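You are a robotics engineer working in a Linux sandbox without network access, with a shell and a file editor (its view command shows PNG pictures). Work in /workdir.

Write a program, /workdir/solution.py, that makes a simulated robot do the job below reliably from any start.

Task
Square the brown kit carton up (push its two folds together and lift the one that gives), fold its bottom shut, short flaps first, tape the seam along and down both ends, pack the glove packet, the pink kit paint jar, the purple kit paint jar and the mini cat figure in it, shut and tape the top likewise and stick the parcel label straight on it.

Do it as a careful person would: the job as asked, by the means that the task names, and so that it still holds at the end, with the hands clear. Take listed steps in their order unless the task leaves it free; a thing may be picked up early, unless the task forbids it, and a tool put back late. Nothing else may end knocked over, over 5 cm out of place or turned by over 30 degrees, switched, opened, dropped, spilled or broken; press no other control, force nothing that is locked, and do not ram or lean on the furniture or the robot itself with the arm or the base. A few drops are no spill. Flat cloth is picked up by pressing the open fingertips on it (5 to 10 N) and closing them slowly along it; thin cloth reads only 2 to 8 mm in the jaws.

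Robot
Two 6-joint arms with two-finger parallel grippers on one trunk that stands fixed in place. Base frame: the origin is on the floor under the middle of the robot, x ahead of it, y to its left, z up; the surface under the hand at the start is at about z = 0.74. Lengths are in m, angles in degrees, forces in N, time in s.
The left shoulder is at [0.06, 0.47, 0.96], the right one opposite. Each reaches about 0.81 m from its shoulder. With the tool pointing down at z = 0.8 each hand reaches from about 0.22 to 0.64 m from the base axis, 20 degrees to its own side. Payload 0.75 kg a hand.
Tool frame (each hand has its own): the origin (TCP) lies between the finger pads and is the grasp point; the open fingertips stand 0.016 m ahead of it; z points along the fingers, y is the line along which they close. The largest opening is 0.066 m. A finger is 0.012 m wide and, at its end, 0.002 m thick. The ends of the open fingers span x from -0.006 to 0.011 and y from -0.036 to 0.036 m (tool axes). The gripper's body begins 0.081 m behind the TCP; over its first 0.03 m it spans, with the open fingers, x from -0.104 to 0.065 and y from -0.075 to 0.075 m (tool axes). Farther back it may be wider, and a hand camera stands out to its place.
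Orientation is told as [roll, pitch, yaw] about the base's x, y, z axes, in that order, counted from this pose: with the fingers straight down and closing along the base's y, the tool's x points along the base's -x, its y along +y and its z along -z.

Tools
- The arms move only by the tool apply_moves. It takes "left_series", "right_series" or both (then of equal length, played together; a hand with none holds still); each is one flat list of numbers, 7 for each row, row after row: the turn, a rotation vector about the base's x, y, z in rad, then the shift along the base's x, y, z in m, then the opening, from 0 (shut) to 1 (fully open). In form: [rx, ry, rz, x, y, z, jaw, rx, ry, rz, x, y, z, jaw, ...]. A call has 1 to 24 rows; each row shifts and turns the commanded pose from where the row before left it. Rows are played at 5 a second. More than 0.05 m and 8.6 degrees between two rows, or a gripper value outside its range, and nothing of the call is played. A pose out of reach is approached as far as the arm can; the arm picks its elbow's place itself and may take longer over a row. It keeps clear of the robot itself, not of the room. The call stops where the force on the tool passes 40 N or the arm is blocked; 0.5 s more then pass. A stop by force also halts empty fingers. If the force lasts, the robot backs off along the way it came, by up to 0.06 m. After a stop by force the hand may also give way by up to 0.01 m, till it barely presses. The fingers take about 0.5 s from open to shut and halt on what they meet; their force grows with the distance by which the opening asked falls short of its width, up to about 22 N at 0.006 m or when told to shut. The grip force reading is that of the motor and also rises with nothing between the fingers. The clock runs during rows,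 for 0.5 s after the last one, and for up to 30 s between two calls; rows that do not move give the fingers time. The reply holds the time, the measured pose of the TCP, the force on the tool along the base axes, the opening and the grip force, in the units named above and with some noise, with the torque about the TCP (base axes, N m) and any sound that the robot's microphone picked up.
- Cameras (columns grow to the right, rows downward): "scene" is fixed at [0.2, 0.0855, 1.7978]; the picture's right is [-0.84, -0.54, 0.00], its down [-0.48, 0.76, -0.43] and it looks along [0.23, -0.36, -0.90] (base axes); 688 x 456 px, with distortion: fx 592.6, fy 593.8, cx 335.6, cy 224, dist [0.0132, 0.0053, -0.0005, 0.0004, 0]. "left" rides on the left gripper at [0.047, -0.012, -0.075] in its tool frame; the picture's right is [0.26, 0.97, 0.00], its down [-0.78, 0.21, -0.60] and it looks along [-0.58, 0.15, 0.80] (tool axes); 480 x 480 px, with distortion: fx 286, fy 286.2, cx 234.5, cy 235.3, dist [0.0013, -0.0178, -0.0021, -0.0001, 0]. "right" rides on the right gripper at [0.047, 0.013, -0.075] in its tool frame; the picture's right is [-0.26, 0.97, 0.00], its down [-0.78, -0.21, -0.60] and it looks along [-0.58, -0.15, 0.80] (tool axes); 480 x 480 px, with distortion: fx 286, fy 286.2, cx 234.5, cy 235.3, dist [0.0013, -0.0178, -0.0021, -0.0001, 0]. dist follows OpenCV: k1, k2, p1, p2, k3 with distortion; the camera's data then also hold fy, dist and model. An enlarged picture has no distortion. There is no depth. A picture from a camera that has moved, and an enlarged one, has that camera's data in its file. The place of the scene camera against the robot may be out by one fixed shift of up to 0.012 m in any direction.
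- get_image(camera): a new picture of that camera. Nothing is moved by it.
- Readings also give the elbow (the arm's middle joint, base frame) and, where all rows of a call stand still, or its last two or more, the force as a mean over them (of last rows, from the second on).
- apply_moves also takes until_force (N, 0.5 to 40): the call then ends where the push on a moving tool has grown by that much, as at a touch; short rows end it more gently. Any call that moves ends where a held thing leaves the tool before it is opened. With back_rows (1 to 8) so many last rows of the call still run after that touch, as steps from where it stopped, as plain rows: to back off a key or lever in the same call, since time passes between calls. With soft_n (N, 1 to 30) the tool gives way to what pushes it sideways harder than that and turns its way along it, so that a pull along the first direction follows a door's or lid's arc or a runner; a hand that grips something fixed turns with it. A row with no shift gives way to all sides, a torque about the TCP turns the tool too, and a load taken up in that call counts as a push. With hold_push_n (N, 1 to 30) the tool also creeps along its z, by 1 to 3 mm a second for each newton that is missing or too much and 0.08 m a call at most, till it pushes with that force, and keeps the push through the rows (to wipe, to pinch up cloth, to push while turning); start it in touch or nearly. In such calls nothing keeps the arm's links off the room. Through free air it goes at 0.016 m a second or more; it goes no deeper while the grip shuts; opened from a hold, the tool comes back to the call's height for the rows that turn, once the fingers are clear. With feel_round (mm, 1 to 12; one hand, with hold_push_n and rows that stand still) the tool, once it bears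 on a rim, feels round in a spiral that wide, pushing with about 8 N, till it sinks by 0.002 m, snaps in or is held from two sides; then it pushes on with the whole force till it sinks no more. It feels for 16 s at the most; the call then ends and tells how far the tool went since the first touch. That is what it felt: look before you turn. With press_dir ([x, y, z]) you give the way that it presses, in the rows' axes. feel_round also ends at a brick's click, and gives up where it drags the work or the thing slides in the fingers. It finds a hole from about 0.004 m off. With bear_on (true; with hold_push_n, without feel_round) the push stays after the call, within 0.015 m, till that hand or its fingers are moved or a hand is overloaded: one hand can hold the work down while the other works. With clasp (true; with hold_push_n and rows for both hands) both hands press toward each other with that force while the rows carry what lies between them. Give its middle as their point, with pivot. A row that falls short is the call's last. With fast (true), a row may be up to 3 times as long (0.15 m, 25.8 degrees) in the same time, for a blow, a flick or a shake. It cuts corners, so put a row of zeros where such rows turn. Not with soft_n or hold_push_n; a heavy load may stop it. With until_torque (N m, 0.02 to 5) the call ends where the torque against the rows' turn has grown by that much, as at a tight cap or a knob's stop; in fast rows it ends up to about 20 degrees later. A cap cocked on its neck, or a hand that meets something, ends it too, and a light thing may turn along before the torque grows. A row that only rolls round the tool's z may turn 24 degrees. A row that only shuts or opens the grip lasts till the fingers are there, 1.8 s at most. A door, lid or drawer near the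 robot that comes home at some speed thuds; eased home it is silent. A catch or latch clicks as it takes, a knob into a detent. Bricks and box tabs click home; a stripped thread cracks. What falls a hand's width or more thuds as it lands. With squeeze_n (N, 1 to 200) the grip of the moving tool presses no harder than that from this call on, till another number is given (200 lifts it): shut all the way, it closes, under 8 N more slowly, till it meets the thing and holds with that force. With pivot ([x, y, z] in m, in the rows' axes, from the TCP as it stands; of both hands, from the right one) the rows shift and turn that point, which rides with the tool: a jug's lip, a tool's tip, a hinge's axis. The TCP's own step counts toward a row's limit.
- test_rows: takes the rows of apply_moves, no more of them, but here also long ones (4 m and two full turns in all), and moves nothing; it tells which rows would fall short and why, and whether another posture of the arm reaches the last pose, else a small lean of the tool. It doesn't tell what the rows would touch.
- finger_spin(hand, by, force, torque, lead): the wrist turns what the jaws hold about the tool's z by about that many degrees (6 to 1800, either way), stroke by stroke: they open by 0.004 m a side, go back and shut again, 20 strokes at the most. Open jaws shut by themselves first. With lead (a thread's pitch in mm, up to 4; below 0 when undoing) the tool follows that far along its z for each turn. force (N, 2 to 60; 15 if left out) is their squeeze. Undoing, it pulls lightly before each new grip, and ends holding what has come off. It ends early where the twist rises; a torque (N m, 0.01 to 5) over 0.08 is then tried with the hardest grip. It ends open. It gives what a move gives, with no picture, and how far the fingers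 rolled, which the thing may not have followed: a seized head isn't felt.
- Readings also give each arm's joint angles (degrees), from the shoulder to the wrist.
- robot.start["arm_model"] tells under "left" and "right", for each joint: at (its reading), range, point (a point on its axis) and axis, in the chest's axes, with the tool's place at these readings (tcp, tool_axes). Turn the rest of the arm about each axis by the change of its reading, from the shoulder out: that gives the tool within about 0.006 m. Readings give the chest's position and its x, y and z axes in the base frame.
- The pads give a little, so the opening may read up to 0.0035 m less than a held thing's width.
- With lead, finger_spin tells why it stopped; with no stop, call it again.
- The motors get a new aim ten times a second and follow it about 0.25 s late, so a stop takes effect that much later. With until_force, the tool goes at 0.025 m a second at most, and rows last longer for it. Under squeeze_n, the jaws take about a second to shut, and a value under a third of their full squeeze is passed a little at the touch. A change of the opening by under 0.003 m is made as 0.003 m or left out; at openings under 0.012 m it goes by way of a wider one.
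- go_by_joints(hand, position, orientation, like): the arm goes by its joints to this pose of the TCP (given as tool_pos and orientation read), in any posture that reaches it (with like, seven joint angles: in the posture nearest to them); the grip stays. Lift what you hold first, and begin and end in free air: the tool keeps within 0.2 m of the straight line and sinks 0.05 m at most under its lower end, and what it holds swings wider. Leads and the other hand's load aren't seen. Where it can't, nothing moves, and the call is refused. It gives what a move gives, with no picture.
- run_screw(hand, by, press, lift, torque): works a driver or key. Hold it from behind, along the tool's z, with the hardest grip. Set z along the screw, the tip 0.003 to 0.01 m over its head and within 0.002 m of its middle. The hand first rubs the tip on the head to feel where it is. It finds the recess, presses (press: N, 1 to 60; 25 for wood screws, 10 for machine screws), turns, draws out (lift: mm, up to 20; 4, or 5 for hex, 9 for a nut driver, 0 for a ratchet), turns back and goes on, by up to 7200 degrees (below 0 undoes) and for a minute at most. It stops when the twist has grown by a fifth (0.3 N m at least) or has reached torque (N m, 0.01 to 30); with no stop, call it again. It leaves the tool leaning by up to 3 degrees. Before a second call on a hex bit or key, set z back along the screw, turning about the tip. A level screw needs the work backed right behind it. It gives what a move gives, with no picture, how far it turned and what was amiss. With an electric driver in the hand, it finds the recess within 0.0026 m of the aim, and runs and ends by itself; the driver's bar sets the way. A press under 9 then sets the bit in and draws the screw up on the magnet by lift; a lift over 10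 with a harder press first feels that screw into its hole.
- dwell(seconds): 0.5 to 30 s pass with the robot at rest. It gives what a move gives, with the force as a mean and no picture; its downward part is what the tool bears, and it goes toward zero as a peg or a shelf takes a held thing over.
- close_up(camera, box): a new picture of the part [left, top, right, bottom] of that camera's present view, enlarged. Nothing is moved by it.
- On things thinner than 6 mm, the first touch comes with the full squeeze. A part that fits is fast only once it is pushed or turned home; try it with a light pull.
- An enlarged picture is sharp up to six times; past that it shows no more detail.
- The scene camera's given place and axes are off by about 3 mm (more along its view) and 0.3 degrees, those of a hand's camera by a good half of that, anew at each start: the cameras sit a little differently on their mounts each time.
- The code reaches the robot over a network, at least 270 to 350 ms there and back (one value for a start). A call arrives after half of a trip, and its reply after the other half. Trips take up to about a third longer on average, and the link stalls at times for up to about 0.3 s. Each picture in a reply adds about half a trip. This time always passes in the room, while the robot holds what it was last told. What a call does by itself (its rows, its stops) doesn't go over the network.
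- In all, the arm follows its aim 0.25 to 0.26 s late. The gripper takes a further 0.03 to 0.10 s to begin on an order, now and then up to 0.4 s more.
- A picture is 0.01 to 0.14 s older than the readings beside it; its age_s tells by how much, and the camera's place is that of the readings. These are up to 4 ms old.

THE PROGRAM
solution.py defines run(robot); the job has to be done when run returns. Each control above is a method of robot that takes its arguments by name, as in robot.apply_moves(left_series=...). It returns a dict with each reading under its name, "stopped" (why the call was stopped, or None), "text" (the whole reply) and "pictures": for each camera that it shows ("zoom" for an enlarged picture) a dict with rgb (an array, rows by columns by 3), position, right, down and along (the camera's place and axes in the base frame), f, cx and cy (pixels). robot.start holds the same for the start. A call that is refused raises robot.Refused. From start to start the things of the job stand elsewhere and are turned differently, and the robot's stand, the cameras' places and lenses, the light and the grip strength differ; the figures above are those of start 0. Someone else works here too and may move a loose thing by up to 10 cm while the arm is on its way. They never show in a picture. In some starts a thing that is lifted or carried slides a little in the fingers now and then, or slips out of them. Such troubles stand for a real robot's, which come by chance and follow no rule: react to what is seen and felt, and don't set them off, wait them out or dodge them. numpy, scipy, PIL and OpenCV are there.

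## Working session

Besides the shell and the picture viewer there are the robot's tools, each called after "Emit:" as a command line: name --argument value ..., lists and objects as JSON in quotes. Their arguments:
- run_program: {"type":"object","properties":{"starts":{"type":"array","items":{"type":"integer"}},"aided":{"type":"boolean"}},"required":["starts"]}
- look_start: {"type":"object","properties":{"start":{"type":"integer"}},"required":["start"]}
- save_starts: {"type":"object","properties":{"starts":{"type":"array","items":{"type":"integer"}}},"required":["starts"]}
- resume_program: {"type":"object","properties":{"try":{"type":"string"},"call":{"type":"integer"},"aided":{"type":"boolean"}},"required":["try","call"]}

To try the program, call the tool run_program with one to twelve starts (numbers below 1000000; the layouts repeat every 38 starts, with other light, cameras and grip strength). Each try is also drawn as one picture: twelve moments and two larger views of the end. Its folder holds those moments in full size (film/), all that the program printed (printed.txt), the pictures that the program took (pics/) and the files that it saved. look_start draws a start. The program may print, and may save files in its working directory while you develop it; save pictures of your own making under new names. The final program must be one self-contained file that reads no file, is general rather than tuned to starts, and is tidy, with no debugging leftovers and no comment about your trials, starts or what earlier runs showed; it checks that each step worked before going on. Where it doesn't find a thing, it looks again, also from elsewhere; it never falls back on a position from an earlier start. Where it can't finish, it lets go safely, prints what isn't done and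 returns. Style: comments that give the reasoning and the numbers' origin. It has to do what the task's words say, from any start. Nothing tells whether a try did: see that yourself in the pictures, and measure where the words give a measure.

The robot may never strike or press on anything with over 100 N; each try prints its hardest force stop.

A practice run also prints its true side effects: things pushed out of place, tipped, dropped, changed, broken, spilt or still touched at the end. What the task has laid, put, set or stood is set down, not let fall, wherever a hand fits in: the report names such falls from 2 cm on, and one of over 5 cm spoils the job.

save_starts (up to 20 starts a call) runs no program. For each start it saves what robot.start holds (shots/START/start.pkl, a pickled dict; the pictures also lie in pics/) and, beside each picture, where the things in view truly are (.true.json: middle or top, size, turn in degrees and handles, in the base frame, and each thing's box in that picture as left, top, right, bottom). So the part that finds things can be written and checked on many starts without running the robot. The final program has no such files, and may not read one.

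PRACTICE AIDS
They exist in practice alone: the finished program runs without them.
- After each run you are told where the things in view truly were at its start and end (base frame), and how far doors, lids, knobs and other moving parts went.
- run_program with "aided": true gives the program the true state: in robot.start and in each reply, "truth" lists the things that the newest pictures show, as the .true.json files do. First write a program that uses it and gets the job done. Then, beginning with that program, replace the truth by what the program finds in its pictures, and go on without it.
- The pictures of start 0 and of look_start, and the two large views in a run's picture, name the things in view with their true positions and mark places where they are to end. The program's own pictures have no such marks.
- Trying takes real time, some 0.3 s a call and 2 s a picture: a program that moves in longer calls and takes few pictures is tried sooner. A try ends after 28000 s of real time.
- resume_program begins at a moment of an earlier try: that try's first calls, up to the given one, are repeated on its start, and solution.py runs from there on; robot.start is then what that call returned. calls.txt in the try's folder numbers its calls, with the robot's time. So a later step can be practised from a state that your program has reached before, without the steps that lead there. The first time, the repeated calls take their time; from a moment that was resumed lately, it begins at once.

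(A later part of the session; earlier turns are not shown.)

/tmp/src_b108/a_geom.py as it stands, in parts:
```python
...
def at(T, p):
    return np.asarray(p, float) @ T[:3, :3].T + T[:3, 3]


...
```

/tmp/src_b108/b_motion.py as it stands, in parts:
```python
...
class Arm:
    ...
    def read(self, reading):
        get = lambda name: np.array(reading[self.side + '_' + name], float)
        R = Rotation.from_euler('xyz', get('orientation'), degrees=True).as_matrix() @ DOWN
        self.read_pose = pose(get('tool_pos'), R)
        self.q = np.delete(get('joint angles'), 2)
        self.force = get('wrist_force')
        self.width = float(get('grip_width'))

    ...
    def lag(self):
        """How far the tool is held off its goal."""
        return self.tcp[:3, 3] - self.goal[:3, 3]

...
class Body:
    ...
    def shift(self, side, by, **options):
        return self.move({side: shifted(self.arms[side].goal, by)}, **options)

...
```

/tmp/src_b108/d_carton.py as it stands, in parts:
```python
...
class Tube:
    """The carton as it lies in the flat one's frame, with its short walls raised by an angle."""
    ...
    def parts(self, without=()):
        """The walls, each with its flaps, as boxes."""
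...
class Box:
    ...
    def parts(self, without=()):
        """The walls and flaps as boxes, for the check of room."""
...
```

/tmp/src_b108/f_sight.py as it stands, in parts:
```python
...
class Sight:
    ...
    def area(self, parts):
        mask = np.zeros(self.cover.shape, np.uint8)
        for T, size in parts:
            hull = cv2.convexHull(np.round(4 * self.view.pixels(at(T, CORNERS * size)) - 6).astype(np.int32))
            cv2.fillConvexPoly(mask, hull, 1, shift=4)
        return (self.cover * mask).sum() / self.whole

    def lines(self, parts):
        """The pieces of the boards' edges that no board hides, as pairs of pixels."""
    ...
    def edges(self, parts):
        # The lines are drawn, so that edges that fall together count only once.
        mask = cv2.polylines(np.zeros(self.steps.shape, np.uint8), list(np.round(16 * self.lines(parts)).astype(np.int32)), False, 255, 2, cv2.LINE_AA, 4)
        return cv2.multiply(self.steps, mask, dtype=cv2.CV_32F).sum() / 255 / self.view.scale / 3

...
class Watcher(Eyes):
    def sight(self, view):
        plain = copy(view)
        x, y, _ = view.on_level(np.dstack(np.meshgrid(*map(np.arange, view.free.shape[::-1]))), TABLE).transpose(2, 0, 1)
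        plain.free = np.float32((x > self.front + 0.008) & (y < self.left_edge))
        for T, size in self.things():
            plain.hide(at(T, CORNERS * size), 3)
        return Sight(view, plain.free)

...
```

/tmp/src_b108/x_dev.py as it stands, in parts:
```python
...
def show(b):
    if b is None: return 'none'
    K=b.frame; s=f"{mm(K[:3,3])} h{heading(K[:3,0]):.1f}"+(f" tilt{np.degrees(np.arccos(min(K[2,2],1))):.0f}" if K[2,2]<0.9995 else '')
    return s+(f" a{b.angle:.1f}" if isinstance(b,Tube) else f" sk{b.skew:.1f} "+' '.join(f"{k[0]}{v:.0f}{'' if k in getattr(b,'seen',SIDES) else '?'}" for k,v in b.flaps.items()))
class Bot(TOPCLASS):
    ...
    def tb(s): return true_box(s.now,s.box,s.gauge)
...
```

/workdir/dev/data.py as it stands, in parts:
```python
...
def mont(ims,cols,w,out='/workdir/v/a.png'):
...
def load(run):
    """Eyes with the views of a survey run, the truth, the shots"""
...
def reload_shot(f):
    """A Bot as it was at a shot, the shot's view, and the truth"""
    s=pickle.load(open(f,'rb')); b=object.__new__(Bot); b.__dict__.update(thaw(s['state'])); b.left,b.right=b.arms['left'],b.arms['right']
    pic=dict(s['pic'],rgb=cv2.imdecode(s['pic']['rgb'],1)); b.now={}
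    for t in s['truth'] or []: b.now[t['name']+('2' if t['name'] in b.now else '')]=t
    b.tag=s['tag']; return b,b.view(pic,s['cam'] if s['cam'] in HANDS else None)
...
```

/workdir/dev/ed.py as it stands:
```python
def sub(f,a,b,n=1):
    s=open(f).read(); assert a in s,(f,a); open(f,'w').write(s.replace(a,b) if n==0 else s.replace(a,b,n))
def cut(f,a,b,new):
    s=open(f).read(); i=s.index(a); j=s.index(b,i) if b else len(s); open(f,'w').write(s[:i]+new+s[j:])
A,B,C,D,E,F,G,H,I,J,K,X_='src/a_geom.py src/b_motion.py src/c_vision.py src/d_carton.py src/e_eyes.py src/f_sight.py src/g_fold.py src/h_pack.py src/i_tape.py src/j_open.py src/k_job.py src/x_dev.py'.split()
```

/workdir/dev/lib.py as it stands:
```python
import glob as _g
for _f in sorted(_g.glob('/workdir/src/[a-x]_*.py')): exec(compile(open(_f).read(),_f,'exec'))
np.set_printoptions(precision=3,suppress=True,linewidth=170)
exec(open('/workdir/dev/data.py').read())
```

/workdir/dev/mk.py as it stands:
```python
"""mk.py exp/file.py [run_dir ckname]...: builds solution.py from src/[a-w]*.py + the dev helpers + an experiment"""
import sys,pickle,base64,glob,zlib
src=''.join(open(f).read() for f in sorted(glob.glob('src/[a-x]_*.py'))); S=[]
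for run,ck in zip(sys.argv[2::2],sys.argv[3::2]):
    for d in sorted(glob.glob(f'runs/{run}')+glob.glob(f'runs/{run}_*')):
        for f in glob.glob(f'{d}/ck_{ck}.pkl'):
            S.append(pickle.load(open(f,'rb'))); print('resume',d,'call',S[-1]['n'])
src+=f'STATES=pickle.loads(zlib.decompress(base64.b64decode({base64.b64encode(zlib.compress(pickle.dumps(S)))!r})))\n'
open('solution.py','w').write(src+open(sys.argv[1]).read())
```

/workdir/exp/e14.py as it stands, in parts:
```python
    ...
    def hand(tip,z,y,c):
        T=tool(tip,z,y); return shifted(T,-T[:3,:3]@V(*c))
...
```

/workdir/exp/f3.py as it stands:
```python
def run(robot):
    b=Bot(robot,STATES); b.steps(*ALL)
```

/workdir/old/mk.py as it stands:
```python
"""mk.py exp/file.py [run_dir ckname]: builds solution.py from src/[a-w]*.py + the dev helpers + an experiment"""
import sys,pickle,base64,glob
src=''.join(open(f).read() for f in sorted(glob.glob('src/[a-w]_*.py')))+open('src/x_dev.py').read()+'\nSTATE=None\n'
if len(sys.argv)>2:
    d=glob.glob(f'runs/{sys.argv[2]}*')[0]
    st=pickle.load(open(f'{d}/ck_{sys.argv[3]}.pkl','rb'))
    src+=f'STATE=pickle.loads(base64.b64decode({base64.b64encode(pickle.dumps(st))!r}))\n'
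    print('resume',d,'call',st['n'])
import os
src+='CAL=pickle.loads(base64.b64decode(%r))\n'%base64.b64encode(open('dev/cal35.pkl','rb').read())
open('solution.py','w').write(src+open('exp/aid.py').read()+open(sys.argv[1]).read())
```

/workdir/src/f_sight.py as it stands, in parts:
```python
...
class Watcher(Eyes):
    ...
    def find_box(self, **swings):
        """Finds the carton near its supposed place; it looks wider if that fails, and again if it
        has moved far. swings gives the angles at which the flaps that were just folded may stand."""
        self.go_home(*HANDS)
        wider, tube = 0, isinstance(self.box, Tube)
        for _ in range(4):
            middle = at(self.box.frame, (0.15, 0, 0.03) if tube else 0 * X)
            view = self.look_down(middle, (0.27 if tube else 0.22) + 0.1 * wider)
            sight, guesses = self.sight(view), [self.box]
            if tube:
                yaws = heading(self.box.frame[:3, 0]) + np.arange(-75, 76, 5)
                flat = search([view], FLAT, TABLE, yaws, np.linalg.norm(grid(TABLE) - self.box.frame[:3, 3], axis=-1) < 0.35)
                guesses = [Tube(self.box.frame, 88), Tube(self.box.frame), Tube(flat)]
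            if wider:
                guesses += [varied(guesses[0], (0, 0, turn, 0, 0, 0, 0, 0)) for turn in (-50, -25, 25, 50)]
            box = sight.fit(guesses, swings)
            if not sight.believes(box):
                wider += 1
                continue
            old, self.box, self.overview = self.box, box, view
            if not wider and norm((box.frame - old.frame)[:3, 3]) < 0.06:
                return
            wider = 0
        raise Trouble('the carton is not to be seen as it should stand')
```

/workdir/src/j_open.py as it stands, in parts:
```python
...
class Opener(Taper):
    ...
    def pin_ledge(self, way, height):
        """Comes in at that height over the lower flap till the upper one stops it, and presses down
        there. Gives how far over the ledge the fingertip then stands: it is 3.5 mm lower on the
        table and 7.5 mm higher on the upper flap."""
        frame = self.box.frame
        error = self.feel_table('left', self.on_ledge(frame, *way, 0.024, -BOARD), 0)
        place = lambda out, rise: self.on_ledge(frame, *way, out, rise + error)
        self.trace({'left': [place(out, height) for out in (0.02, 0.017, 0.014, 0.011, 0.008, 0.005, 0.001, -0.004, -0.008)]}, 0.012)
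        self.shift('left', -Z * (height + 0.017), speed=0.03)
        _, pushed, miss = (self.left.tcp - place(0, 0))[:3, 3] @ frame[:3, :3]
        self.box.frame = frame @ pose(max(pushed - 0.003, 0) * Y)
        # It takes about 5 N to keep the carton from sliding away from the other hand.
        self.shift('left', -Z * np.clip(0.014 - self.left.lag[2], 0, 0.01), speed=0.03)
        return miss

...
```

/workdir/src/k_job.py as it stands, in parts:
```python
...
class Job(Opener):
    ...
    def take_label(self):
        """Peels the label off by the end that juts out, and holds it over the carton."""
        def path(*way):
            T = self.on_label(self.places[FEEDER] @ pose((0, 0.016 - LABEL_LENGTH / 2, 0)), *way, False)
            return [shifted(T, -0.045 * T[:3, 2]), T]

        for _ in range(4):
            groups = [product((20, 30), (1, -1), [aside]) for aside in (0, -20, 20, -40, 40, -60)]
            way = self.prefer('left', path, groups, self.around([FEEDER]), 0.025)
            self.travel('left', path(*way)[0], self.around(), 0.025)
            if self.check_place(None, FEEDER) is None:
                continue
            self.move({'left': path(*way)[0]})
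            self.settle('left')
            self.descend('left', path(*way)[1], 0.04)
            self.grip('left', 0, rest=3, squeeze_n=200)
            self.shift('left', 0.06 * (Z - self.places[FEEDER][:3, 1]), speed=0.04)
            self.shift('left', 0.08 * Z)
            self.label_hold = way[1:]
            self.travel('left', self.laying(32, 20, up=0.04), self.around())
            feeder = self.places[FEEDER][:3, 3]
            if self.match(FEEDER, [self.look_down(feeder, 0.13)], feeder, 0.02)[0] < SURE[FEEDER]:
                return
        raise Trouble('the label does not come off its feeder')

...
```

```bash
cd /workdir; for d in runs/10[378]_start*; do echo -n "$(basename $d) "; grep -E "clear_table>carry (L|R)" $d/moves.txt | grep -oE "[LR]\[[^]]*\]w(2[0-9]|3[0-9]|4[0-3])\.[0-9]" | tr -d ' ' | tr '\n' ' '; echo; done | awk 'NF>1' | paste - - - ; python3 - <<'EOF'
exec(open('dev/lib.py').read())
import glob
n=0
for r in sorted(glob.glob('runs/10[378]_start*')):
    last=None
    for f in sorted(glob.glob(r+'/shot_*.pkl'))[18:]:
        d=pickle.load(open(f,'rb'))
        c=[t for t in (d['truth'] or []) if 'cat' in t['name']]
        if c: last=c[0]
    print(r[5:],last and last.get('tilt'),end='; ')
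EOF
```

```text
107_start0 L[1,2,0]w30.8 	107_start1 L[-3,-1,1]w30.4 	107_start12 L[1,1,2]w31.1 
107_start14 L[1,1,0]w32.2 	107_start2 L[0,0,1]w30.2 	107_start4 L[-1,-1,0]w27.6 
107_start8 L[0,1,0]w31.7 	108_start0 L[0,-2,0]w30.4 	108_start1 L[0,1,1]w30.4 
108_start11 L[0,-1,-1]w26.4 	108_start13 L[0,2,0]w33.3 	108_start2 L[0,0,0]w30.2 
108_start7 L[2,2,3]w28.1 	108_start9 L[1,2,0]w32.2 	
103_start0 0; 103_start1 0; 103_start12 0; 103_start2 0; 103_start35 0; 103_start4 0; 103_start5 0; 103_start6 0; 103_start8 0; 107_start0 0; 107_start1 0; 107_start12 0; 107_start14 0; 107_start2 0; 107_start35 0; 107_start4 0; 107_start5 0; 107_start6 0; 107_start8 0; 108_start0 0; 108_start1 0; 108_start11 80; 108_start13 0; 108_start2 0; 108_start5 0; 108_start7 0; 108_start9 0; grep: runs/103_start0/moves.txt: No such file or directory
grep: runs/103_start1/moves.txt: No such file or directory
grep: runs/103_start12/moves.txt: No such file or directory
grep: runs/103_start2/moves.txt: No such file or directory
grep: runs/103_start35/moves.txt: No such file or directory
grep: runs/103_start4/moves.txt: No such file or directory
grep: runs/103_start5/moves.txt: No such file or directory
grep: runs/103_start6/moves.txt: No such file or directory
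grep: runs/103_start8/moves.txt: No such file or directory
```

```bash
cd /workdir; python3 - <<'EOF'
exec(open('dev/ed.py').read())
sub(J,"""        # It takes about 5 N to keep the carton from sliding away from the other hand.
        self.shift('left', -Z * np.clip(0.014 - self.left.lag[2], 0, 0.01), speed=0.03)""","""        # It takes about 8 N to keep the carton from sliding away from the other hand.
        self.shift('left', -Z * np.clip(0.021 - self.left.lag[2], 0, 0.012), speed=0.03)""")
EOF
cat /tmp/p4.py; cat /tmp/b4.py; grep -h " pin " runs/10[78]_start*/log.txt | awk '{print $NF}' | tr -d ']' | tr '\n' ' '
```

```text
exec(open('/workdir/dev/plan.py').read())
def f(b):
    b.clear_table(); b.notes.clear()
    if b.start in (3,30,28,34,29): b.box=Tube(standing(0.35,-0.19,TABLE,-90)@pose(-LEDGE*vec(1,1,0)),80)
    else: b.square_up()
    b.notes.clear()
    for n in 'shut_bottom seal swivel flip fill shut_top seal take_label stick_label'.split(): getattr(b,n)()
    b.notes=[n for n in b.notes if ':' not in n and int(re.findall(r'-?\d+$',n)[0])<5]
each(f)
exec(open('/workdir/dev/lib.py').read())
ims=[]
for a in sys.argv[1:]:
    f='/workdir/runs/'+a.replace('/','/shot_')+'.pkl'
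    b,v=reload_shot(f); T=b.tb(); s=b.sight(v); r=s.fit([b.box],dict.fromkeys(LONG,range(30,91,4))); sc=s.score(r)
    print(a,f'fit {sc:.2f} {s.area(r.parts()):.2f} true {s.score(T):.2f} {s.area(T.parts()):.2f} |',show(r))
    im=np.clip(v.rgb,0,255).astype(np.uint8); raw=im.copy(); cv2.polylines(im,list(np.round(s.lines(r.parts())).astype(np.int32)),False,(0,255,0),1)
    ims+=[raw,im]
mont(ims,4,400)
17 15 17 17 14 19 15 17 23 18 16 24 20 22 17 19 18 20 15 
```

```bash
cd /workdir; export OMP_NUM_THREADS=1; ls runs/108_start9/shot_01[78]*; python3 - <<'EOF'
exec(open('/workdir/dev/lib.py').read())
import glob
ims=[]
for f in sorted(glob.glob('runs/108_start9/shot_01[78]*'))[:4]:
    b,v=reload_shot(f); T=b.tb(); s=b.sight(v)
    print(f[-8:],show(b.box),'| true',show(T),f'{s.area(T.parts()):.2f} {s.edges(T.parts()):.2f}')
    im=np.clip(v.rgb,0,255).astype(np.uint8); cv2.polylines(im,list(np.round(s.lines(T.parts())).astype(np.int32)),False,(0,255,0),1); ims.append(im)
mont(ims,2,400)
EOF
python3 /tmp/p4.py 0 2 7 9 13 21
```

```text
runs/108_start9/shot_0178.pkl
runs/108_start9/shot_0179.pkl
runs/108_start9/shot_0180.pkl
runs/108_start9/shot_0181.pkl
runs/108_start9/shot_0182.pkl
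0178.pkl [544, -46, 740] h-115.0 a88.0 | true [575, 52, 742] h-112.0 a40.6 0.90 1.04
0179.pkl [544, -46, 740] h-115.0 a88.0 | true [575, 52, 742] h-112.0 a40.6 0.83 1.16
0180.pkl [544, -46, 740] h-115.0 a88.0 | true [575, 52, 742] h-111.9 a40.6 0.67 1.22
0181.pkl [571, 52, 740] h-110.8 a40.6 | true [575, 52, 742] h-112.0 a40.6 0.89 1.05
0   [741 calls 3679 rows 19s]
2   [706 calls 3502 rows 19s]
7   [744 calls 3735 rows 20s]
9   [712 calls 3486 rows 15s]
13   [700 calls 3466 rows 15s]
21   [697 calls 3611 rows 18s]
```

```bash
cd /workdir; python3 - <<'EOF'
exec(open('dev/ed.py').read())
sub(F,"guesses = [Tube(self.box.frame, 88), Tube(self.box.frame), Tube(flat)]","guesses = [Tube(self.box.frame, angle) for angle in (88, 45, 2)] + [Tube(flat)]")
sub(F,"""        for _ in range(4):
            middle = at(self.box.frame, (0.15""","""        for _ in range(5):
            middle = at(self.box.frame, (0.15""")
EOF
python3 dev/mk.py exp/f3.py; rm -rf /tmp/src_b108; cp -r src /tmp/src_b109
```

```text
(no output)
```

Emit:
run_program --starts '[0,1,2,5,7,9,13,15,16,18]' --aided true

```text
start 0: the program ran to its end; ended at 854 s after 486 calls; force stops 0; side effects: none; picture: runs/109_start0/film.png
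truly, at the start (base frame, m): brown kit carton middle [0.394, -0.225, 0.742], turned -93.0 degrees; glove packet middle [0.366, 0.15, 0.753], turned -45.0 degrees; brown kit carton inside top [0.349, -0.222, 0.818], turned -93.0 degrees; kit paint jar middle [0.597, -0.104, 0.765], turned -164.0 degrees; kit paint jar middle [0.449, 0.024, 0.765], turned -121.0 degrees; mini cat figure middle [0.365, -0.004, 0.778], turned 121.0 degrees; parcel label middle [0.599, 0.048, 0.815], turned -102.0 degrees; brown kit carton left bottom flap middle [0.311, -0.185, 0.748], turned to 0.0 degrees (shut 90.0, open 0.0); brown kit carton left wall middle [0.396, -0.19, 0.748], turned to 2.0 degrees (shut 90.0, open 0.0); label feeder middle [0.624, 0.043, 0.777], turned -102.0 degrees; brown kit carton front bottom flap middle [0.305, -0.22, 0.742], turned to 0.0 degrees (shut 90.0, open 0.0); brown kit carton left top flap middle [0.481, -0.194, 0.748], turned to 0.0 degrees (shut 90.0, open 0.0); brown kit carton back bottom flap middle [0.297, -0.369, 0.751], turned to 0.0 degrees (shut 90.0, open 0.0); brown kit carton back wall middle [0.386, -0.374, 0.751], turned to 178.0 degrees (shut 90.0, open 0.0); brown kit carton front top flap middle [0.483, -0.23, 0.742], turned to 0.0 degrees (shut 90.0, open 0.0); brown kit carton back top flap middle [0.474, -0.379, 0.751], turned to 0.0 degrees (shut 90.0, open 0.0)
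truly, at the end (base frame, m): brown kit carton middle [0.285, -0.172, 0.866], turned -54.0 degrees; brown kit carton inside top [0.347, -0.127, 0.911], turned -54.0 degrees; kit paint jar middle [0.498, 0.256, 0.765], turned -105.0 degrees; parcel label middle [0.599, 0.048, 0.815], turned -102.0 degrees; brown kit carton right bottom flap middle [0.394, -0.188, 0.912], turned to 91.2 degrees (shut 90.0, open 0.0); brown kit carton right wall middle [0.415, -0.22, 0.866], turned to 87.6 degrees (shut 90.0, open 0.0); brown kit carton front bottom flap middle [0.316, -0.15, 0.917], turned to 90.4 degrees (shut 90.0, open 0.0); brown kit carton left wall middle [0.283, -0.039, 0.866], turned to 87.6 degrees (shut 90.0, open 0.0); brown kit carton back bottom flap middle [0.382, -0.109, 0.917], turned to 90.4 degrees (shut 90.0, open 0.0); brown kit carton right top flap middle [0.415, -0.22, 0.782], turned to -0.0 degrees (shut 90.0, open 0.0); brown kit carton left bottom flap middle [0.304, -0.071, 0.91], turned to 94.6 degrees (shut 90.0, open 0.0); brown kit carton front top flap middle [0.285, -0.172, 0.778], turned to 0.4 degrees (shut 90.0, open 0.0); brown kit carton left top flap middle [0.283, -0.039, 0.782], turned to 0.0 degrees (shut 90.0, open 0.0); brown kit carton back wall middle [0.412, -0.086, 0.866], turned to 92.4 degrees (shut 90.0, open 0.0); brown kit carton back top flap middle [0.412, -0.087, 0.778], turned to 1.0 degrees (shut 90.0, open 0.0)
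truly, parts that move: brown kit carton left bottom flap turns from 90 (shut) to 0 (open) degrees: 0 at the start, 0 to 157.7 on the way, 94.6 at the end; brown kit carton left wall turns from 90 (shut) to 0 (open) degrees: 2 at the start, 2 to 135 on the way, 87.6 at the end; brown kit carton front bottom flap turns from 90 (shut) to 0 (open) degrees: 0 at the start, -0.8 to 90.5 on the way, 90.4 at the end; brown kit carton left top flap turns from 90 (shut) to 0 (open) degrees: 0 at the start, 0 to 0 on the way, 0 at the end; brown kit carton back bottom flap turns from 90 (shut) to 0 (open) degrees: 0 at the start, -8.9 to 90.4 on the way, 90.4 at the end; brown kit carton back wall turns from 90 (shut) to 0 (open) degrees: 178 at the start, 45 to 178 on the way, 92.4 at the end; brown kit carton front top flap turns from 90 (shut) to 0 (open) degrees: 0 at the start, -1.8 to 0.8 on the way, 0.4 at the end; brown kit carton back top flap turns from 90 (shut) to 0 (open) degrees: 0 at the start, 0 to 10.8 on the way, 1 at the end

start 1: the program ran to its end; ended at 876 s after 470 calls; force stops 1, the hardest at 40 N; side effects: none; picture: runs/109_start1/film.png
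truly, at the start (base frame, m): brown kit carton middle [0.492, -0.237, 0.742], turned -112.0 degrees; glove packet middle [0.354, 0.099, 0.753], turned 71.0 degrees; brown kit carton inside top [0.45, -0.22, 0.818], turned -112.0 degrees; kit paint jar middle [0.335, -0.077, 0.765], turned -112.0 degrees; kit paint jar middle [0.38, 0.191, 0.765], turned -3.0 degrees; mini cat figure middle [0.491, 0.069, 0.778], turned 104.0 degrees; parcel label middle [0.483, 0.2, 0.815], turned -108.0 degrees; brown kit carton back bottom flap middle [0.354, -0.343, 0.751], turned to 0.0 degrees (shut 90.0, open 0.0); brown kit carton front bottom flap middle [0.409, -0.204, 0.742], turned to 0.0 degrees (shut 90.0, open 0.0); brown kit carton left bottom flap middle [0.426, -0.173, 0.748], turned to 0.0 degrees (shut 90.0, open 0.0); label feeder middle [0.507, 0.192, 0.777], turned -108.0 degrees; brown kit carton back wall middle [0.437, -0.376, 0.751], turned to 178.0 degrees (shut 90.0, open 0.0); brown kit carton left wall middle [0.505, -0.204, 0.748], turned to 2.0 degrees (shut 90.0, open 0.0); brown kit carton back top flap middle [0.52, -0.409, 0.751], turned to 0.0 degrees (shut 90.0, open 0.0); brown kit carton left top flap middle [0.584, -0.235, 0.748], turned to 0.0 degrees (shut 90.0, open 0.0); brown kit carton front top flap middle [0.575, -0.269, 0.742], turned to 0.0 degrees (shut 90.0, open 0.0)
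truly, at the end (base frame, m): brown kit carton middle [0.366, -0.125, 0.864], turned -53.0 degrees; brown kit carton inside top [0.427, -0.08, 0.91], turned -53.0 degrees; kit paint jar middle [0.599, 0.378, 0.765], turned -2.0 degrees; kit paint jar middle [0.38, 0.191, 0.765], turned -3.0 degrees; parcel label middle [0.483, 0.2, 0.815], turned -108.0 degrees; brown kit carton front bottom flap middle [0.37, -0.122, 0.952], turned to 10.3 degrees (shut 90.0, open 0.0); brown kit carton right bottom flap middle [0.471, -0.139, 0.912], turned to 89.5 degrees (shut 90.0, open 0.0); brown kit carton right wall middle [0.494, -0.169, 0.865], turned to 89.8 degrees (shut 90.0, open 0.0); brown kit carton front top flap middle [0.358, -0.131, 0.777], turned to -16.8 degrees (shut 90.0, open 0.0); brown kit carton right top flap middle [0.495, -0.168, 0.78], turned to 1.5 degrees (shut 90.0, open 0.0); brown kit carton left bottom flap middle [0.383, -0.02, 0.919], turned to 78.7 degrees (shut 90.0, open 0.0); red tape gun middle [0.545, -0.609, 0.769], turned 3.0 degrees; brown kit carton back bottom flap middle [0.484, -0.038, 0.955], turned to 8.5 degrees (shut 90.0, open 0.0); label feeder middle [0.507, 0.192, 0.777], turned -108.0 degrees
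truly, parts that move: brown kit carton back bottom flap turns from 90 (shut) to 0 (open) degrees: 0 at the start, -3.2 to 22.1 on the way, 8.5 at the end; brown kit carton front bottom flap turns from 90 (shut) to 0 (open) degrees: 0 at the start, -0.6 to 26.6 on the way, 10.3 at the end; brown kit carton left bottom flap turns from 90 (shut) to 0 (open) degrees: 0 at the start, -1 to 131.1 on the way, 78.7 at the end; brown kit carton back wall turns from 90 (shut) to 0 (open) degrees: 178 at the start, 45 to 178 on the way, 90.2 at the end; brown kit carton left wall turns from 90 (shut) to 0 (open) degrees: 2 at the start, 2 to 135 on the way, 89.8 at the end; brown kit carton back top flap turns from 90 (shut) to 0 (open) degrees: 0 at the start, 0 to 3.2 on the way, 1.4 at the end; brown kit carton left top flap turns from 90 (shut) to 0 (open) degrees: 0 at the start, -0.4 to 2.8 on the way, -0.4 at the end; brown kit carton front top flap turns from 90 (shut) to 0 (open) degrees: 0 at the start, -35 to 0.3 on the way, -16.8 at the end

start 2: the program ran to its end; ended at 1048 s after 589 calls; force stops 0; side effects: none; picture: runs/109_start2/film.png
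truly, at the start (base frame, m): brown kit carton middle [0.441, -0.138, 0.742], turned -67.0 degrees; glove packet middle [0.371, 0.073, 0.753], turned -167.0 degrees; brown kit carton inside top [0.4, -0.155, 0.818], turned -67.0 degrees; kit paint jar middle [0.451, 0.357, 0.765], turned 67.0 degrees; kit paint jar middle [0.526, 0.165, 0.765], turned 108.0 degrees; mini cat figure middle [0.541, 0.087, 0.778], turned 166.0 degrees; parcel label middle [0.653, 0.187, 0.815], turned -104.0 degrees; brown kit carton left bottom flap middle [0.349, -0.139, 0.748], turned to 0.0 degrees (shut 90.0, open 0.0); brown kit carton front bottom flap middle [0.359, -0.173, 0.742], turned to 0.0 degrees (shut 90.0, open 0.0); brown kit carton left wall middle [0.427, -0.106, 0.748], turned to 2.0 degrees (shut 90.0, open 0.0); brown kit carton back bottom flap middle [0.418, -0.311, 0.751], turned to 0.0 degrees (shut 90.0, open 0.0); brown kit carton left top flap middle [0.505, -0.072, 0.748], turned to 0.0 degrees (shut 90.0, open 0.0); brown kit carton front top flap middle [0.523, -0.103, 0.742], turned to 0.0 degrees (shut 90.0, open 0.0); brown kit carton back wall middle [0.5, -0.276, 0.751], turned to 178.0 degrees (shut 90.0, open 0.0); brown kit carton back top flap middle [0.582, -0.241, 0.751], turned to 0.0 degrees (shut 90.0, open 0.0); label feeder middle [0.678, 0.18, 0.777], turned -104.0 degrees
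truly, at the end (base frame, m): brown kit carton middle [0.3, -0.184, 0.866], turned -56.0 degrees; glove packet middle [0.565, 0.447, 0.753], turned 179.0 degrees; brown kit carton inside top [0.363, -0.141, 0.911], turned -56.0 degrees; kit paint jar middle [0.451, 0.357, 0.765], turned 67.0 degrees; kit paint jar middle [0.371, 0.45, 0.765], turned 148.0 degrees; mini cat figure middle [0.454, 0.448, 0.778], turned 2.0 degrees; parcel label middle [0.653, 0.187, 0.815], turned -104.0 degrees; brown kit carton right bottom flap middle [0.408, -0.204, 0.912], turned to 91.5 degrees (shut 90.0, open 0.0); brown kit carton front bottom flap middle [0.331, -0.162, 0.917], turned to 90.4 degrees (shut 90.0, open 0.0); brown kit carton right wall middle [0.428, -0.236, 0.866], turned to 87.4 degrees (shut 90.0, open 0.0); brown kit carton back bottom flap middle [0.399, -0.125, 0.917], turned to 90.4 degrees (shut 90.0, open 0.0); brown kit carton right top flap middle [0.427, -0.236, 0.782], turned to 0.8 degrees (shut 90.0, open 0.0); brown kit carton front top flap middle [0.3, -0.183, 0.778], turned to 1.1 degrees (shut 90.0, open 0.0); brown kit carton left bottom flap middle [0.323, -0.083, 0.909], turned to 95.7 degrees (shut 90.0, open 0.0); brown kit carton left wall middle [0.303, -0.051, 0.866], turned to 87.4 degrees (shut 90.0, open 0.0); red tape gun middle [0.507, -0.545, 0.769], turned 10.0 degrees
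truly, parts that move: brown kit carton left bottom flap turns from 90 (shut) to 0 (open) degrees: 0 at the start, 0 to 159.9 on the way, 95.7 at the end; brown kit carton front bottom flap turns from 90 (shut) to 0 (open) degrees: 0 at the start, -1.8 to 90.5 on the way, 90.4 at the end; brown kit carton left wall turns from 90 (shut) to 0 (open) degrees: 2 at the start, 2 to 135 on the way, 87.4 at the end; brown kit carton back bottom flap turns from 90 (shut) to 0 (open) degrees: 0 at the start, -10.7 to 90.4 on the way, 90.4 at the end; brown kit carton left top flap turns from 90 (shut) to 0 (open) degrees: 0 at the start, -0.1 to 0.1 on the way, -0.1 at the end; brown kit carton front top flap turns from 90 (shut) to 0 (open) degrees: 0 at the start, -1.7 to 1.4 on the way, 1.1 at the end; brown kit carton back wall turns from 90 (shut) to 0 (open) degrees: 178 at the start, 45 to 178 on the way, 92.6 at the end; brown kit carton back top flap turns from 90 (shut) to 0 (open) degrees: 0 at the start, -0.3 to 9.9 on the way, 0.4 at the end

start 5: the program ran to its end; ended at 993 s after 553 calls; force stops 1, the hardest at 40 N; side effects: none; picture: runs/109_start5/film.png
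truly, at the start (base frame, m): brown kit carton middle [0.424, -0.156, 0.742], turned -90.0 degrees; glove packet middle [0.295, 0.053, 0.753], turned 60.0 degrees; brown kit carton inside top [0.379, -0.155, 0.818], turned -90.0 degrees; kit paint jar middle [0.433, 0.094, 0.765], turned -130.0 degrees; kit paint jar middle [0.581, -0.019, 0.765], turned 121.0 degrees; mini cat figure middle [0.489, 0.275, 0.778], turned 71.0 degrees; parcel label middle [0.6, 0.133, 0.815], turned -95.0 degrees; brown kit carton back bottom flap middle [0.335, -0.305, 0.751], turned to 0.0 degrees (shut 90.0, open 0.0); brown kit carton front bottom flap middle [0.335, -0.155, 0.742], turned to 0.0 degrees (shut 90.0, open 0.0); brown kit carton back wall middle [0.424, -0.305, 0.751], turned to 178.0 degrees (shut 90.0, open 0.0); brown kit carton left bottom flap middle [0.339, -0.12, 0.748], turned to 0.0 degrees (shut 90.0, open 0.0); brown kit carton left wall middle [0.424, -0.12, 0.748], turned to 2.0 degrees (shut 90.0, open 0.0); brown kit carton back top flap middle [0.512, -0.306, 0.751], turned to 0.0 degrees (shut 90.0, open 0.0); brown kit carton front top flap middle [0.513, -0.156, 0.742], turned to 0.0 degrees (shut 90.0, open 0.0); brown kit carton left top flap middle [0.509, -0.121, 0.748], turned to 0.0 degrees (shut 90.0, open 0.0)
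truly, at the end (base frame, m): brown kit carton middle [0.405, -0.17, 0.792], turned -5.0 degrees; glove packet middle [0.441, 0.405, 0.753], turned -180.0 degrees; brown kit carton inside top [0.398, -0.246, 0.748], turned -5.0 degrees; kit paint jar middle [0.556, 0.433, 0.765], turned -140.0 degrees; mini cat figure middle [0.489, 0.275, 0.778], turned 71.0 degrees; parcel label middle [0.6, 0.133, 0.815], turned -95.0 degrees; brown kit carton back top flap middle [0.396, -0.324, 0.881], turned to -0.7 degrees (shut 90.0, open 0.0); brown kit carton left top flap middle [0.289, -0.236, 0.877], turned to 0.0 degrees (shut 90.0, open 0.0); brown kit carton back wall middle [0.396, -0.323, 0.792], turned to 91.9 degrees (shut 90.0, open 0.0); brown kit carton left wall middle [0.289, -0.236, 0.792], turned to 88.1 degrees (shut 90.0, open 0.0); brown kit carton front top flap middle [0.405, -0.17, 0.881], turned to 0.3 degrees (shut 90.0, open 0.0); brown kit carton right top flap middle [0.512, -0.257, 0.877], turned to -0.0 degrees (shut 90.0, open 0.0); brown kit carton back bottom flap middle [0.399, -0.285, 0.742], turned to 90.2 degrees (shut 90.0, open 0.0); brown kit carton left bottom flap middle [0.327, -0.239, 0.746], turned to 90.1 degrees (shut 90.0, open 0.0); brown kit carton right wall middle [0.512, -0.257, 0.792], turned to 88.1 degrees (shut 90.0, open 0.0); brown kit carton front bottom flap middle [0.402, -0.208, 0.742], turned to 90.3 degrees (shut 90.0, open 0.0)
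truly, parts that move: brown kit carton back bottom flap turns from 90 (shut) to 0 (open) degrees: 0 at the start, -7.4 to 90.4 on the way, 90.2 at the end; brown kit carton front bottom flap turns from 90 (shut) to 0 (open) degrees: 0 at the start, -0.9 to 90.5 on the way, 90.3 at the end; brown kit carton back wall turns from 90 (shut) to 0 (open) degrees: 178 at the start, 45 to 178 on the way, 91.9 at the end; brown kit carton left bottom flap turns from 90 (shut) to 0 (open) degrees: 0 at the start, 0 to 154.5 on the way, 90.1 at the end; brown kit carton left wall turns from 90 (shut) to 0 (open) degrees: 2 at the start, 2 to 135 on the way, 88.1 at the end; brown kit carton back top flap turns from 90 (shut) to 0 (open) degrees: 0 at the start, -2 to 5.8 on the way, -0.7 at the end; brown kit carton front top flap turns from 90 (shut) to 0 (open) degrees: 0 at the start, -0.4 to 12.8 on the way, 0.3 at the end; brown kit carton left top flap turns from 90 (shut) to 0 (open) degrees: 0 at the start, 0 to 0 on the way, 0 at the end

start 7: the program ran to its end; ended at 2014 s after 1118 calls; force stops 0; side effects: none; picture: runs/109_start7/film.png
truly, at the start (base frame, m): brown kit carton middle [0.417, -0.251, 0.742], turned -78.0 degrees; glove packet middle [0.494, -0.038, 0.753], turned 94.0 degrees; brown kit carton inside top [0.374, -0.26, 0.818], turned -78.0 degrees; kit paint jar middle [0.52, 0.164, 0.765], turned -27.0 degrees; kit paint jar middle [0.619, -0.094, 0.765], turned -123.0 degrees; mini cat figure middle [0.375, 0.024, 0.778], turned 122.0 degrees; parcel label middle [0.617, 0.068, 0.815], turned -84.0 degrees; brown kit carton left wall middle [0.41, -0.217, 0.748], turned to 2.0 degrees (shut 90.0, open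 0.0); brown kit carton left bottom flap middle [0.327, -0.234, 0.748], turned to 0.0 degrees (shut 90.0, open 0.0); brown kit carton front bottom flap middle [0.33, -0.269, 0.742], turned to 0.0 degrees (shut 90.0, open 0.0); brown kit carton back wall middle [0.448, -0.398, 0.751], turned to 178.0 degrees (shut 90.0, open 0.0); brown kit carton back bottom flap middle [0.361, -0.416, 0.751], turned to 0.0 degrees (shut 90.0, open 0.0); brown kit carton left top flap middle [0.493, -0.199, 0.748], turned to 0.0 degrees (shut 90.0, open 0.0); brown kit carton front top flap middle [0.504, -0.233, 0.742], turned to 0.0 degrees (shut 90.0, open 0.0); brown kit carton back top flap middle [0.535, -0.38, 0.751], turned to 0.0 degrees (shut 90.0, open 0.0); red tape gun middle [0.487, -0.636, 0.769], turned -10.0 degrees
truly, at the end (base frame, m): brown kit carton middle [0.309, -0.166, 0.792], turned 125.0 degrees; mini cat figure middle [0.367, -0.123, 0.782], turned -46.0 degrees; parcel label middle [0.392, -0.103, 0.845], turned -145.0 degrees; brown kit carton left top flap middle [0.411, -0.18, 0.836], turned to 94.5 degrees (shut 90.0, open 0.0); brown kit carton front top flap middle [0.34, -0.143, 0.843], turned to 90.3 degrees (shut 90.0, open 0.0); brown kit carton left wall middle [0.434, -0.21, 0.792], turned to 87.4 degrees (shut 90.0, open 0.0); brown kit carton right wall middle [0.305, -0.027, 0.792], turned to 87.4 degrees (shut 90.0, open 0.0); brown kit carton right top flap middle [0.328, -0.057, 0.839], turned to 90.4 degrees (shut 90.0, open 0.0); brown kit carton back top flap middle [0.399, -0.093, 0.843], turned to 90.3 degrees (shut 90.0, open 0.0); red tape gun middle [0.502, -0.639, 0.769], turned -5.0 degrees; brown kit carton back wall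 middle [0.43, -0.071, 0.792], turned to 92.6 degrees (shut 90.0, open 0.0)
truly, parts that move: brown kit carton left wall turns from 90 (shut) to 0 (open) degrees: 2 at the start, 2 to 135 on the way, 87.4 at the end; brown kit carton left bottom flap turns from 90 (shut) to 0 (open) degrees: 0 at the start, 0 to 155.2 on the way, 90.5 at the end; brown kit carton front bottom flap turns from 90 (shut) to 0 (open) degrees: 0 at the start, -3.2 to 90.5 on the way, 90 at the end; brown kit carton back wall turns from 90 (shut) to 0 (open) degrees: 178 at the start, 45 to 178 on the way, 92.6 at the end; brown kit carton back bottom flap turns from 90 (shut) to 0 (open) degrees: 0 at the start, -2.8 to 90.3 on the way, 90 at the end; brown kit carton left top flap turns from 90 (shut) to 0 (open) degrees: 0 at the start, -1.3 to 156.8 on the way, 94.5 at the end; brown kit carton front top flap turns from 90 (shut) to 0 (open) degrees: 0 at the start, -104.1 to 90.4 on the way, 90.3 at the end; brown kit carton back top flap turns from 90 (shut) to 0 (open) degrees: 0 at the start, -97.6 to 90.3 on the way, 90.3 at the end

start 9: the program ran to its end; ended at 754 s after 418 calls; force stops 2, the hardest at 42 N; side effects: none; picture: runs/109_start9/film.png
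truly, at the start (base frame, m): brown kit carton middle [0.443, -0.163, 0.742], turned -105.0 degrees; glove packet middle [0.293, 0.053, 0.753], turned -111.0 degrees; brown kit carton inside top [0.4, -0.151, 0.818], turned -105.0 degrees; kit paint jar middle [0.363, 0.148, 0.765], turned 179.0 degrees; kit paint jar middle [0.454, 0.163, 0.765], turned -75.0 degrees; mini cat figure middle [0.407, 0.045, 0.778], turned 51.0 degrees; parcel label middle [0.558, 0.132, 0.815], turned -62.0 degrees; brown kit carton front bottom flap middle [0.357, -0.14, 0.742], turned to 0.0 degrees (shut 90.0, open 0.0); brown kit carton left bottom flap middle [0.37, -0.107, 0.748], turned to 0.0 degrees (shut 90.0, open 0.0); brown kit carton left wall middle [0.452, -0.129, 0.748], turned to 2.0 degrees (shut 90.0, open 0.0); brown kit carton back bottom flap middle [0.318, -0.285, 0.751], turned to 0.0 degrees (shut 90.0, open 0.0); brown kit carton back wall middle [0.404, -0.308, 0.751], turned to 178.0 degrees (shut 90.0, open 0.0); brown kit carton left top flap middle [0.534, -0.151, 0.748], turned to 0.0 degrees (shut 90.0, open 0.0); brown kit carton front top flap middle [0.528, -0.186, 0.742], turned to 0.0 degrees (shut 90.0, open 0.0); brown kit carton back top flap middle [0.49, -0.331, 0.751], turned to 0.0 degrees (shut 90.0, open 0.0); label feeder middle [0.581, 0.144, 0.777], turned -62.0 degrees
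truly, at the end (base frame, m): brown kit carton middle [0.248, 0.021, 0.866], turned -85.0 degrees; glove packet middle [0.541, 0.409, 0.753], turned 0.0 degrees; brown kit carton inside top [0.324, 0.028, 0.911], turned -85.0 degrees; kit paint jar middle [0.428, 0.431, 0.765], turned -121.0 degrees; mini cat figure middle [0.381, 0.359, 0.778], turned 70.0 degrees; parcel label middle [0.558, 0.132, 0.815], turned -62.0 degrees; brown kit carton left bottom flap middle [0.316, 0.128, 0.951], turned to -1.5 degrees (shut 90.0, open 0.0); brown kit carton left wall middle [0.315, 0.127, 0.866], turned to 80.6 degrees (shut 90.0, open 0.0); brown kit carton front bottom flap middle [0.248, 0.021, 0.955], turned to 0.0 degrees (shut 90.0, open 0.0); brown kit carton back bottom flap middle [0.401, 0.01, 0.955], turned to -0.6 degrees (shut 90.0, open 0.0); brown kit carton left top flap middle [0.315, 0.127, 0.782], turned to 0.0 degrees (shut 90.0, open 0.0); brown kit carton right bottom flap middle [0.334, -0.095, 0.951], turned to 1.3 degrees (shut 90.0, open 0.0); brown kit carton back wall middle [0.401, 0.01, 0.866], turned to 99.4 degrees (shut 90.0, open 0.0); red tape gun middle [0.485, -0.536, 0.769], turned 32.0 degrees; brown kit carton right wall middle [0.334, -0.096, 0.866], turned to 80.6 degrees (shut 90.0, open 0.0); brown kit carton front top flap middle [0.248, 0.021, 0.778], turned to 0.0 degrees (shut 90.0, open 0.0)
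truly, parts that move: brown kit carton front bottom flap turns from 90 (shut) to 0 (open) degrees: 0 at the start, -1.2 to 2 on the way, 0 at the end; brown kit carton left bottom flap turns from 90 (shut) to 0 (open) degrees: 0 at the start, -4.7 to 10 on the way, -1.5 at the end; brown kit carton left wall turns from 90 (shut) to 0 (open) degrees: 2 at the start, 2 to 135 on the way, 80.6 at the end; brown kit carton back bottom flap turns from 90 (shut) to 0 (open) degrees: 0 at the start, -2.6 to 6.4 on the way, -0.6 at the end; brown kit carton back wall turns from 90 (shut) to 0 (open) degrees: 178 at the start, 45 to 178 on the way, 99.4 at the end; brown kit carton left top flap turns from 90 (shut) to 0 (open) degrees: 0 at the start, 0 to 0.3 on the way, 0 at the end; brown kit carton front top flap turns from 90 (shut) to 0 (open) degrees: 0 at the start, 0 to 0.5 on the way, 0 at the end; brown kit carton back top flap turns from 90 (shut) to 0 (open) degrees: 0 at the start, 0 to 13.4 on the way, 1.5 at the end

start 13: the program ran to its end; ended at 1112 s after 639 calls; force stops 0; side effects: none; picture: runs/109_start13/film.png
truly, at the start (base frame, m): glove packet middle [0.431, 0.08, 0.753], turned -43.0 degrees; brown kit carton inside top [0.411, -0.137, 0.818], turned -112.0 degrees; kit paint jar middle [0.597, 0.017, 0.765], turned 12.0 degrees; kit paint jar middle [0.448, 0.176, 0.765], turned -86.0 degrees; mini cat figure middle [0.32, -0.01, 0.778], turned 138.0 degrees; parcel label middle [0.561, 0.196, 0.815], turned -84.0 degrees; brown kit carton back bottom flap middle [0.313, -0.259, 0.751], turned to 0.0 degrees (shut 90.0, open 0.0); brown kit carton front bottom flap middle [0.37, -0.12, 0.742], turned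 to 0.0 degrees (shut 90.0, open 0.0); brown kit carton left bottom flap middle [0.387, -0.089, 0.748], turned to 0.0 degrees (shut 90.0, open 0.0); brown kit carton back wall middle [0.395, -0.293, 0.751], turned to 178.0 degrees (shut 90.0, open 0.0); label feeder middle [0.587, 0.199, 0.777], turned -84.0 degrees; brown kit carton left wall middle [0.466, -0.122, 0.748], turned to 2.0 degrees (shut 90.0, open 0.0); brown kit carton back top flap middle [0.477, -0.327, 0.751], turned to 0.0 degrees (shut 90.0, open 0.0); brown kit carton left top flap middle [0.544, -0.154, 0.748], turned to 0.0 degrees (shut 90.0, open 0.0); brown kit carton front top flap middle [0.535, -0.188, 0.742], turned to 0.0 degrees (shut 90.0, open 0.0)
truly, at the end (base frame, m): brown kit carton middle [0.401, -0.007, 0.792], turned 0.0 degrees; glove packet middle [0.384, 0.445, 0.753], turned 0.0 degrees; brown kit carton inside top [0.402, -0.084, 0.748], turned 0.0 degrees; kit paint jar middle [0.502, 0.446, 0.765], turned 111.0 degrees; kit paint jar middle [0.448, 0.176, 0.765], turned -86.0 degrees; mini cat figure middle [0.586, 0.436, 0.778], turned -167.0 degrees; parcel label middle [0.561, 0.196, 0.815], turned -84.0 degrees; brown kit carton back top flap middle [0.409, -0.16, 0.881], turned to 1.4 degrees (shut 90.0, open 0.0); brown kit carton front top flap middle [0.401, -0.007, 0.881], turned to -1.0 degrees (shut 90.0, open 0.0); brown kit carton left top flap middle [0.293, -0.085, 0.877], turned to -0.5 degrees (shut 90.0, open 0.0); brown kit carton back wall middle [0.409, -0.161, 0.792], turned to 92.6 degrees (shut 90.0, open 0.0); label feeder middle [0.587, 0.199, 0.777], turned -84.0 degrees; brown kit carton left wall middle [0.293, -0.085, 0.792], turned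 to 87.4 degrees (shut 90.0, open 0.0); brown kit carton back bottom flap middle [0.408, -0.123, 0.742], turned to 90.3 degrees (shut 90.0, open 0.0); red tape gun middle [0.602, -0.498, 0.769], turned 11.0 degrees; brown kit carton right top flap middle [0.516, -0.083, 0.877], turned to 1.3 degrees (shut 90.0, open 0.0)
truly, parts that move: brown kit carton back bottom flap turns from 90 (shut) to 0 (open) degrees: 0 at the start, -6.2 to 90.4 on the way, 90.3 at the end; brown kit carton front bottom flap turns from 90 (shut) to 0 (open) degrees: 0 at the start, -1.7 to 90.6 on the way, 90.2 at the end; brown kit carton left bottom flap turns from 90 (shut) to 0 (open) degrees: 0 at the start, -0.2 to 151.8 on the way, 90 at the end; brown kit carton back wall turns from 90 (shut) to 0 (open) degrees: 178 at the start, 45 to 178 on the way, 92.6 at the end; brown kit carton left wall turns from 90 (shut) to 0 (open) degrees: 2 at the start, 2 to 135 on the way, 87.4 at the end; brown kit carton back top flap turns from 90 (shut) to 0 (open) degrees: 0 at the start, -2.4 to 6.7 on the way, 1.4 at the end; brown kit carton left top flap turns from 90 (shut) to 0 (open) degrees: 0 at the start, -0.6 to 2.6 on the way, -0.5 at the end; brown kit carton front top flap turns from 90 (shut) to 0 (open) degrees: 0 at the start, -3.2 to 6.6 on the way, -1 at the end

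start 15: the program ran to its end; ended at 2515 s after 1363 calls; force stops 0; side effects: none; picture: runs/109_start15/film.png
truly, at the start (base frame, m): brown kit carton middle [0.443, -0.274, 0.742], turned -100.0 degrees; glove packet middle [0.524, 0.24, 0.753], turned -35.0 degrees; brown kit carton inside top [0.399, -0.266, 0.818], turned -100.0 degrees; kit paint jar middle [0.543, -0.066, 0.765], turned -164.0 degrees; kit paint jar middle [0.409, -0.051, 0.765], turned 119.0 degrees; mini cat figure middle [0.633, -0.126, 0.778], turned -2.0 degrees; parcel label middle [0.598, 0.078, 0.815], turned -114.0 degrees; brown kit carton left bottom flap middle [0.365, -0.225, 0.748], turned to 0.0 degrees (shut 90.0, open 0.0); brown kit carton front bottom flap middle [0.355, -0.259, 0.742], turned to 0.0 degrees (shut 90.0, open 0.0); brown kit carton left wall middle [0.449, -0.239, 0.748], turned to 2.0 degrees (shut 90.0, open 0.0); label feeder middle [0.621, 0.067, 0.777], turned -114.0 degrees; brown kit carton back bottom flap middle [0.33, -0.406, 0.751], turned to 0.0 degrees (shut 90.0, open 0.0); brown kit carton left top flap middle [0.533, -0.253, 0.748], turned to 0.0 degrees (shut 90.0, open 0.0); brown kit carton back wall middle [0.417, -0.421, 0.751], turned to 178.0 degrees (shut 90.0, open 0.0); brown kit carton front top flap middle [0.53, -0.289, 0.742], turned to 0.0 degrees (shut 90.0, open 0.0); brown kit carton back top flap middle [0.505, -0.436, 0.751], turned to 0.0 degrees (shut 90.0, open 0.0)
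truly, at the end (base frame, m): brown kit carton middle [0.305, -0.155, 0.792], turned 123.0 degrees; mini cat figure middle [0.364, -0.113, 0.782], turned -54.0 degrees; parcel label middle [0.391, -0.097, 0.845], turned -147.0 degrees; brown kit carton left top flap middle [0.407, -0.172, 0.838], turned to 92.2 degrees (shut 90.0, open 0.0); brown kit carton front top flap middle [0.337, -0.134, 0.843], turned to 90.3 degrees (shut 90.0, open 0.0); brown kit carton left wall middle [0.429, -0.203, 0.792], turned to 87.4 degrees (shut 90.0, open 0.0); brown kit carton right top flap middle [0.328, -0.047, 0.839], turned to 90.5 degrees (shut 90.0, open 0.0); brown kit carton right wall middle [0.306, -0.016, 0.792], turned to 87.4 degrees (shut 90.0, open 0.0); brown kit carton back top flap middle [0.398, -0.085, 0.843], turned to 90.3 degrees (shut 90.0, open 0.0); red tape gun middle [0.529, -0.632, 0.769], turned 20.0 degrees; brown kit carton back wall middle [0.429, -0.064, 0.792], turned to 92.6 degrees (shut 90.0, open 0.0)
truly, parts that move: brown kit carton left bottom flap turns from 90 (shut) to 0 (open) degrees: 0 at the start, 0 to 150.8 on the way, 89.7 at the end; brown kit carton front bottom flap turns from 90 (shut) to 0 (open) degrees: 0 at the start, -1.6 to 90.3 on the way, 90 at the end; brown kit carton left wall turns from 90 (shut) to 0 (open) degrees: 2 at the start, 2 to 135 on the way, 87.4 at the end; brown kit carton back bottom flap turns from 90 (shut) to 0 (open) degrees: 0 at the start, -4 to 90.4 on the way, 90 at the end; brown kit carton left top flap turns from 90 (shut) to 0 (open) degrees: 0 at the start, -3 to 152.8 on the way, 92.2 at the end; brown kit carton back wall turns from 90 (shut) to 0 (open) degrees: 178 at the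 start, 45 to 178 on the way, 92.6 at the end; brown kit carton front top flap turns from 90 (shut) to 0 (open) degrees: 0 at the start, -102.1 to 90.4 on the way, 90.3 at the end; brown kit carton back top flap turns from 90 (shut) to 0 (open) degrees: 0 at the start, -99.3 to 90.3 on the way, 90.3 at the end

start 16: the program ran to its end; ended at 935 s after 510 calls; force stops 0; side effects: none; picture: runs/109_start16/film.png
truly, at the start (base frame, m): brown kit carton middle [0.385, -0.13, 0.742], turned -118.0 degrees; glove packet middle [0.338, 0.055, 0.753], turned 16.0 degrees; brown kit carton inside top [0.345, -0.109, 0.818], turned -118.0 degrees; kit paint jar middle [0.302, 0.169, 0.765], turned -1.0 degrees; kit paint jar middle [0.552, -0.043, 0.765], turned -31.0 degrees; mini cat figure middle [0.303, 0.273, 0.778], turned 119.0 degrees; parcel label middle [0.413, 0.189, 0.815], turned -82.0 degrees; brown kit carton left bottom flap middle [0.326, -0.06, 0.748], turned to 0.0 degrees (shut 90.0, open 0.0); brown kit carton left wall middle [0.401, -0.099, 0.748], turned to 2.0 degrees (shut 90.0, open 0.0); brown kit carton front bottom flap middle [0.306, -0.089, 0.742], turned to 0.0 degrees (shut 90.0, open 0.0); brown kit carton left top flap middle [0.477, -0.138, 0.748], turned to 0.0 degrees (shut 90.0, open 0.0); brown kit carton front top flap middle [0.464, -0.171, 0.742], turned to 0.0 degrees (shut 90.0, open 0.0); brown kit carton back bottom flap middle [0.237, -0.222, 0.751], turned to 0.0 degrees (shut 90.0, open 0.0); brown kit carton back wall middle [0.316, -0.263, 0.751], turned to 178.0 degrees (shut 90.0, open 0.0); brown kit carton back top flap middle [0.394, -0.304, 0.751], turned to 0.0 degrees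 (shut 90.0, open 0.0); label feeder middle [0.439, 0.192, 0.777], turned -82.0 degrees
truly, at the end (base frame, m): brown kit carton middle [0.354, -0.046, 0.866], turned -169.0 degrees; glove packet middle [0.441, 0.449, 0.753], turned 180.0 degrees; brown kit carton inside top [0.37, -0.122, 0.911], turned -169.0 degrees; kit paint jar middle [0.561, 0.45, 0.765], turned -51.0 degrees; mini cat figure middle [0.303, 0.273, 0.778], turned 119.0 degrees; parcel label middle [0.413, 0.189, 0.815], turned -82.0 degrees; brown kit carton back wall middle [0.381, -0.198, 0.866], turned to 91.7 degrees (shut 90.0, open 0.0); brown kit carton back bottom flap middle [0.373, -0.16, 0.917], turned to 90.3 degrees (shut 90.0, open 0.0); brown kit carton right bottom flap middle [0.296, -0.138, 0.912], turned to 91.4 degrees (shut 90.0, open 0.0); label feeder middle [0.439, 0.192, 0.777], turned -82.0 degrees; red tape gun middle [0.429, -0.518, 0.769], turned 28.0 degrees; brown kit carton right wall middle [0.258, -0.144, 0.866], turned to 88.3 degrees (shut 90.0, open 0.0); brown kit carton back top flap middle [0.381, -0.197, 0.778], turned to 1.0 degrees (shut 90.0, open 0.0); brown kit carton front bottom flap middle [0.362, -0.084, 0.917], turned to 90.4 degrees (shut 90.0, open 0.0); brown kit carton left bottom flap middle [0.44, -0.107, 0.911], turned to 93.8 degrees (shut 90.0, open 0.0); brown kit carton right top flap middle [0.258, -0.144, 0.782], turned to -0.0 degrees (shut 90.0, open 0.0)
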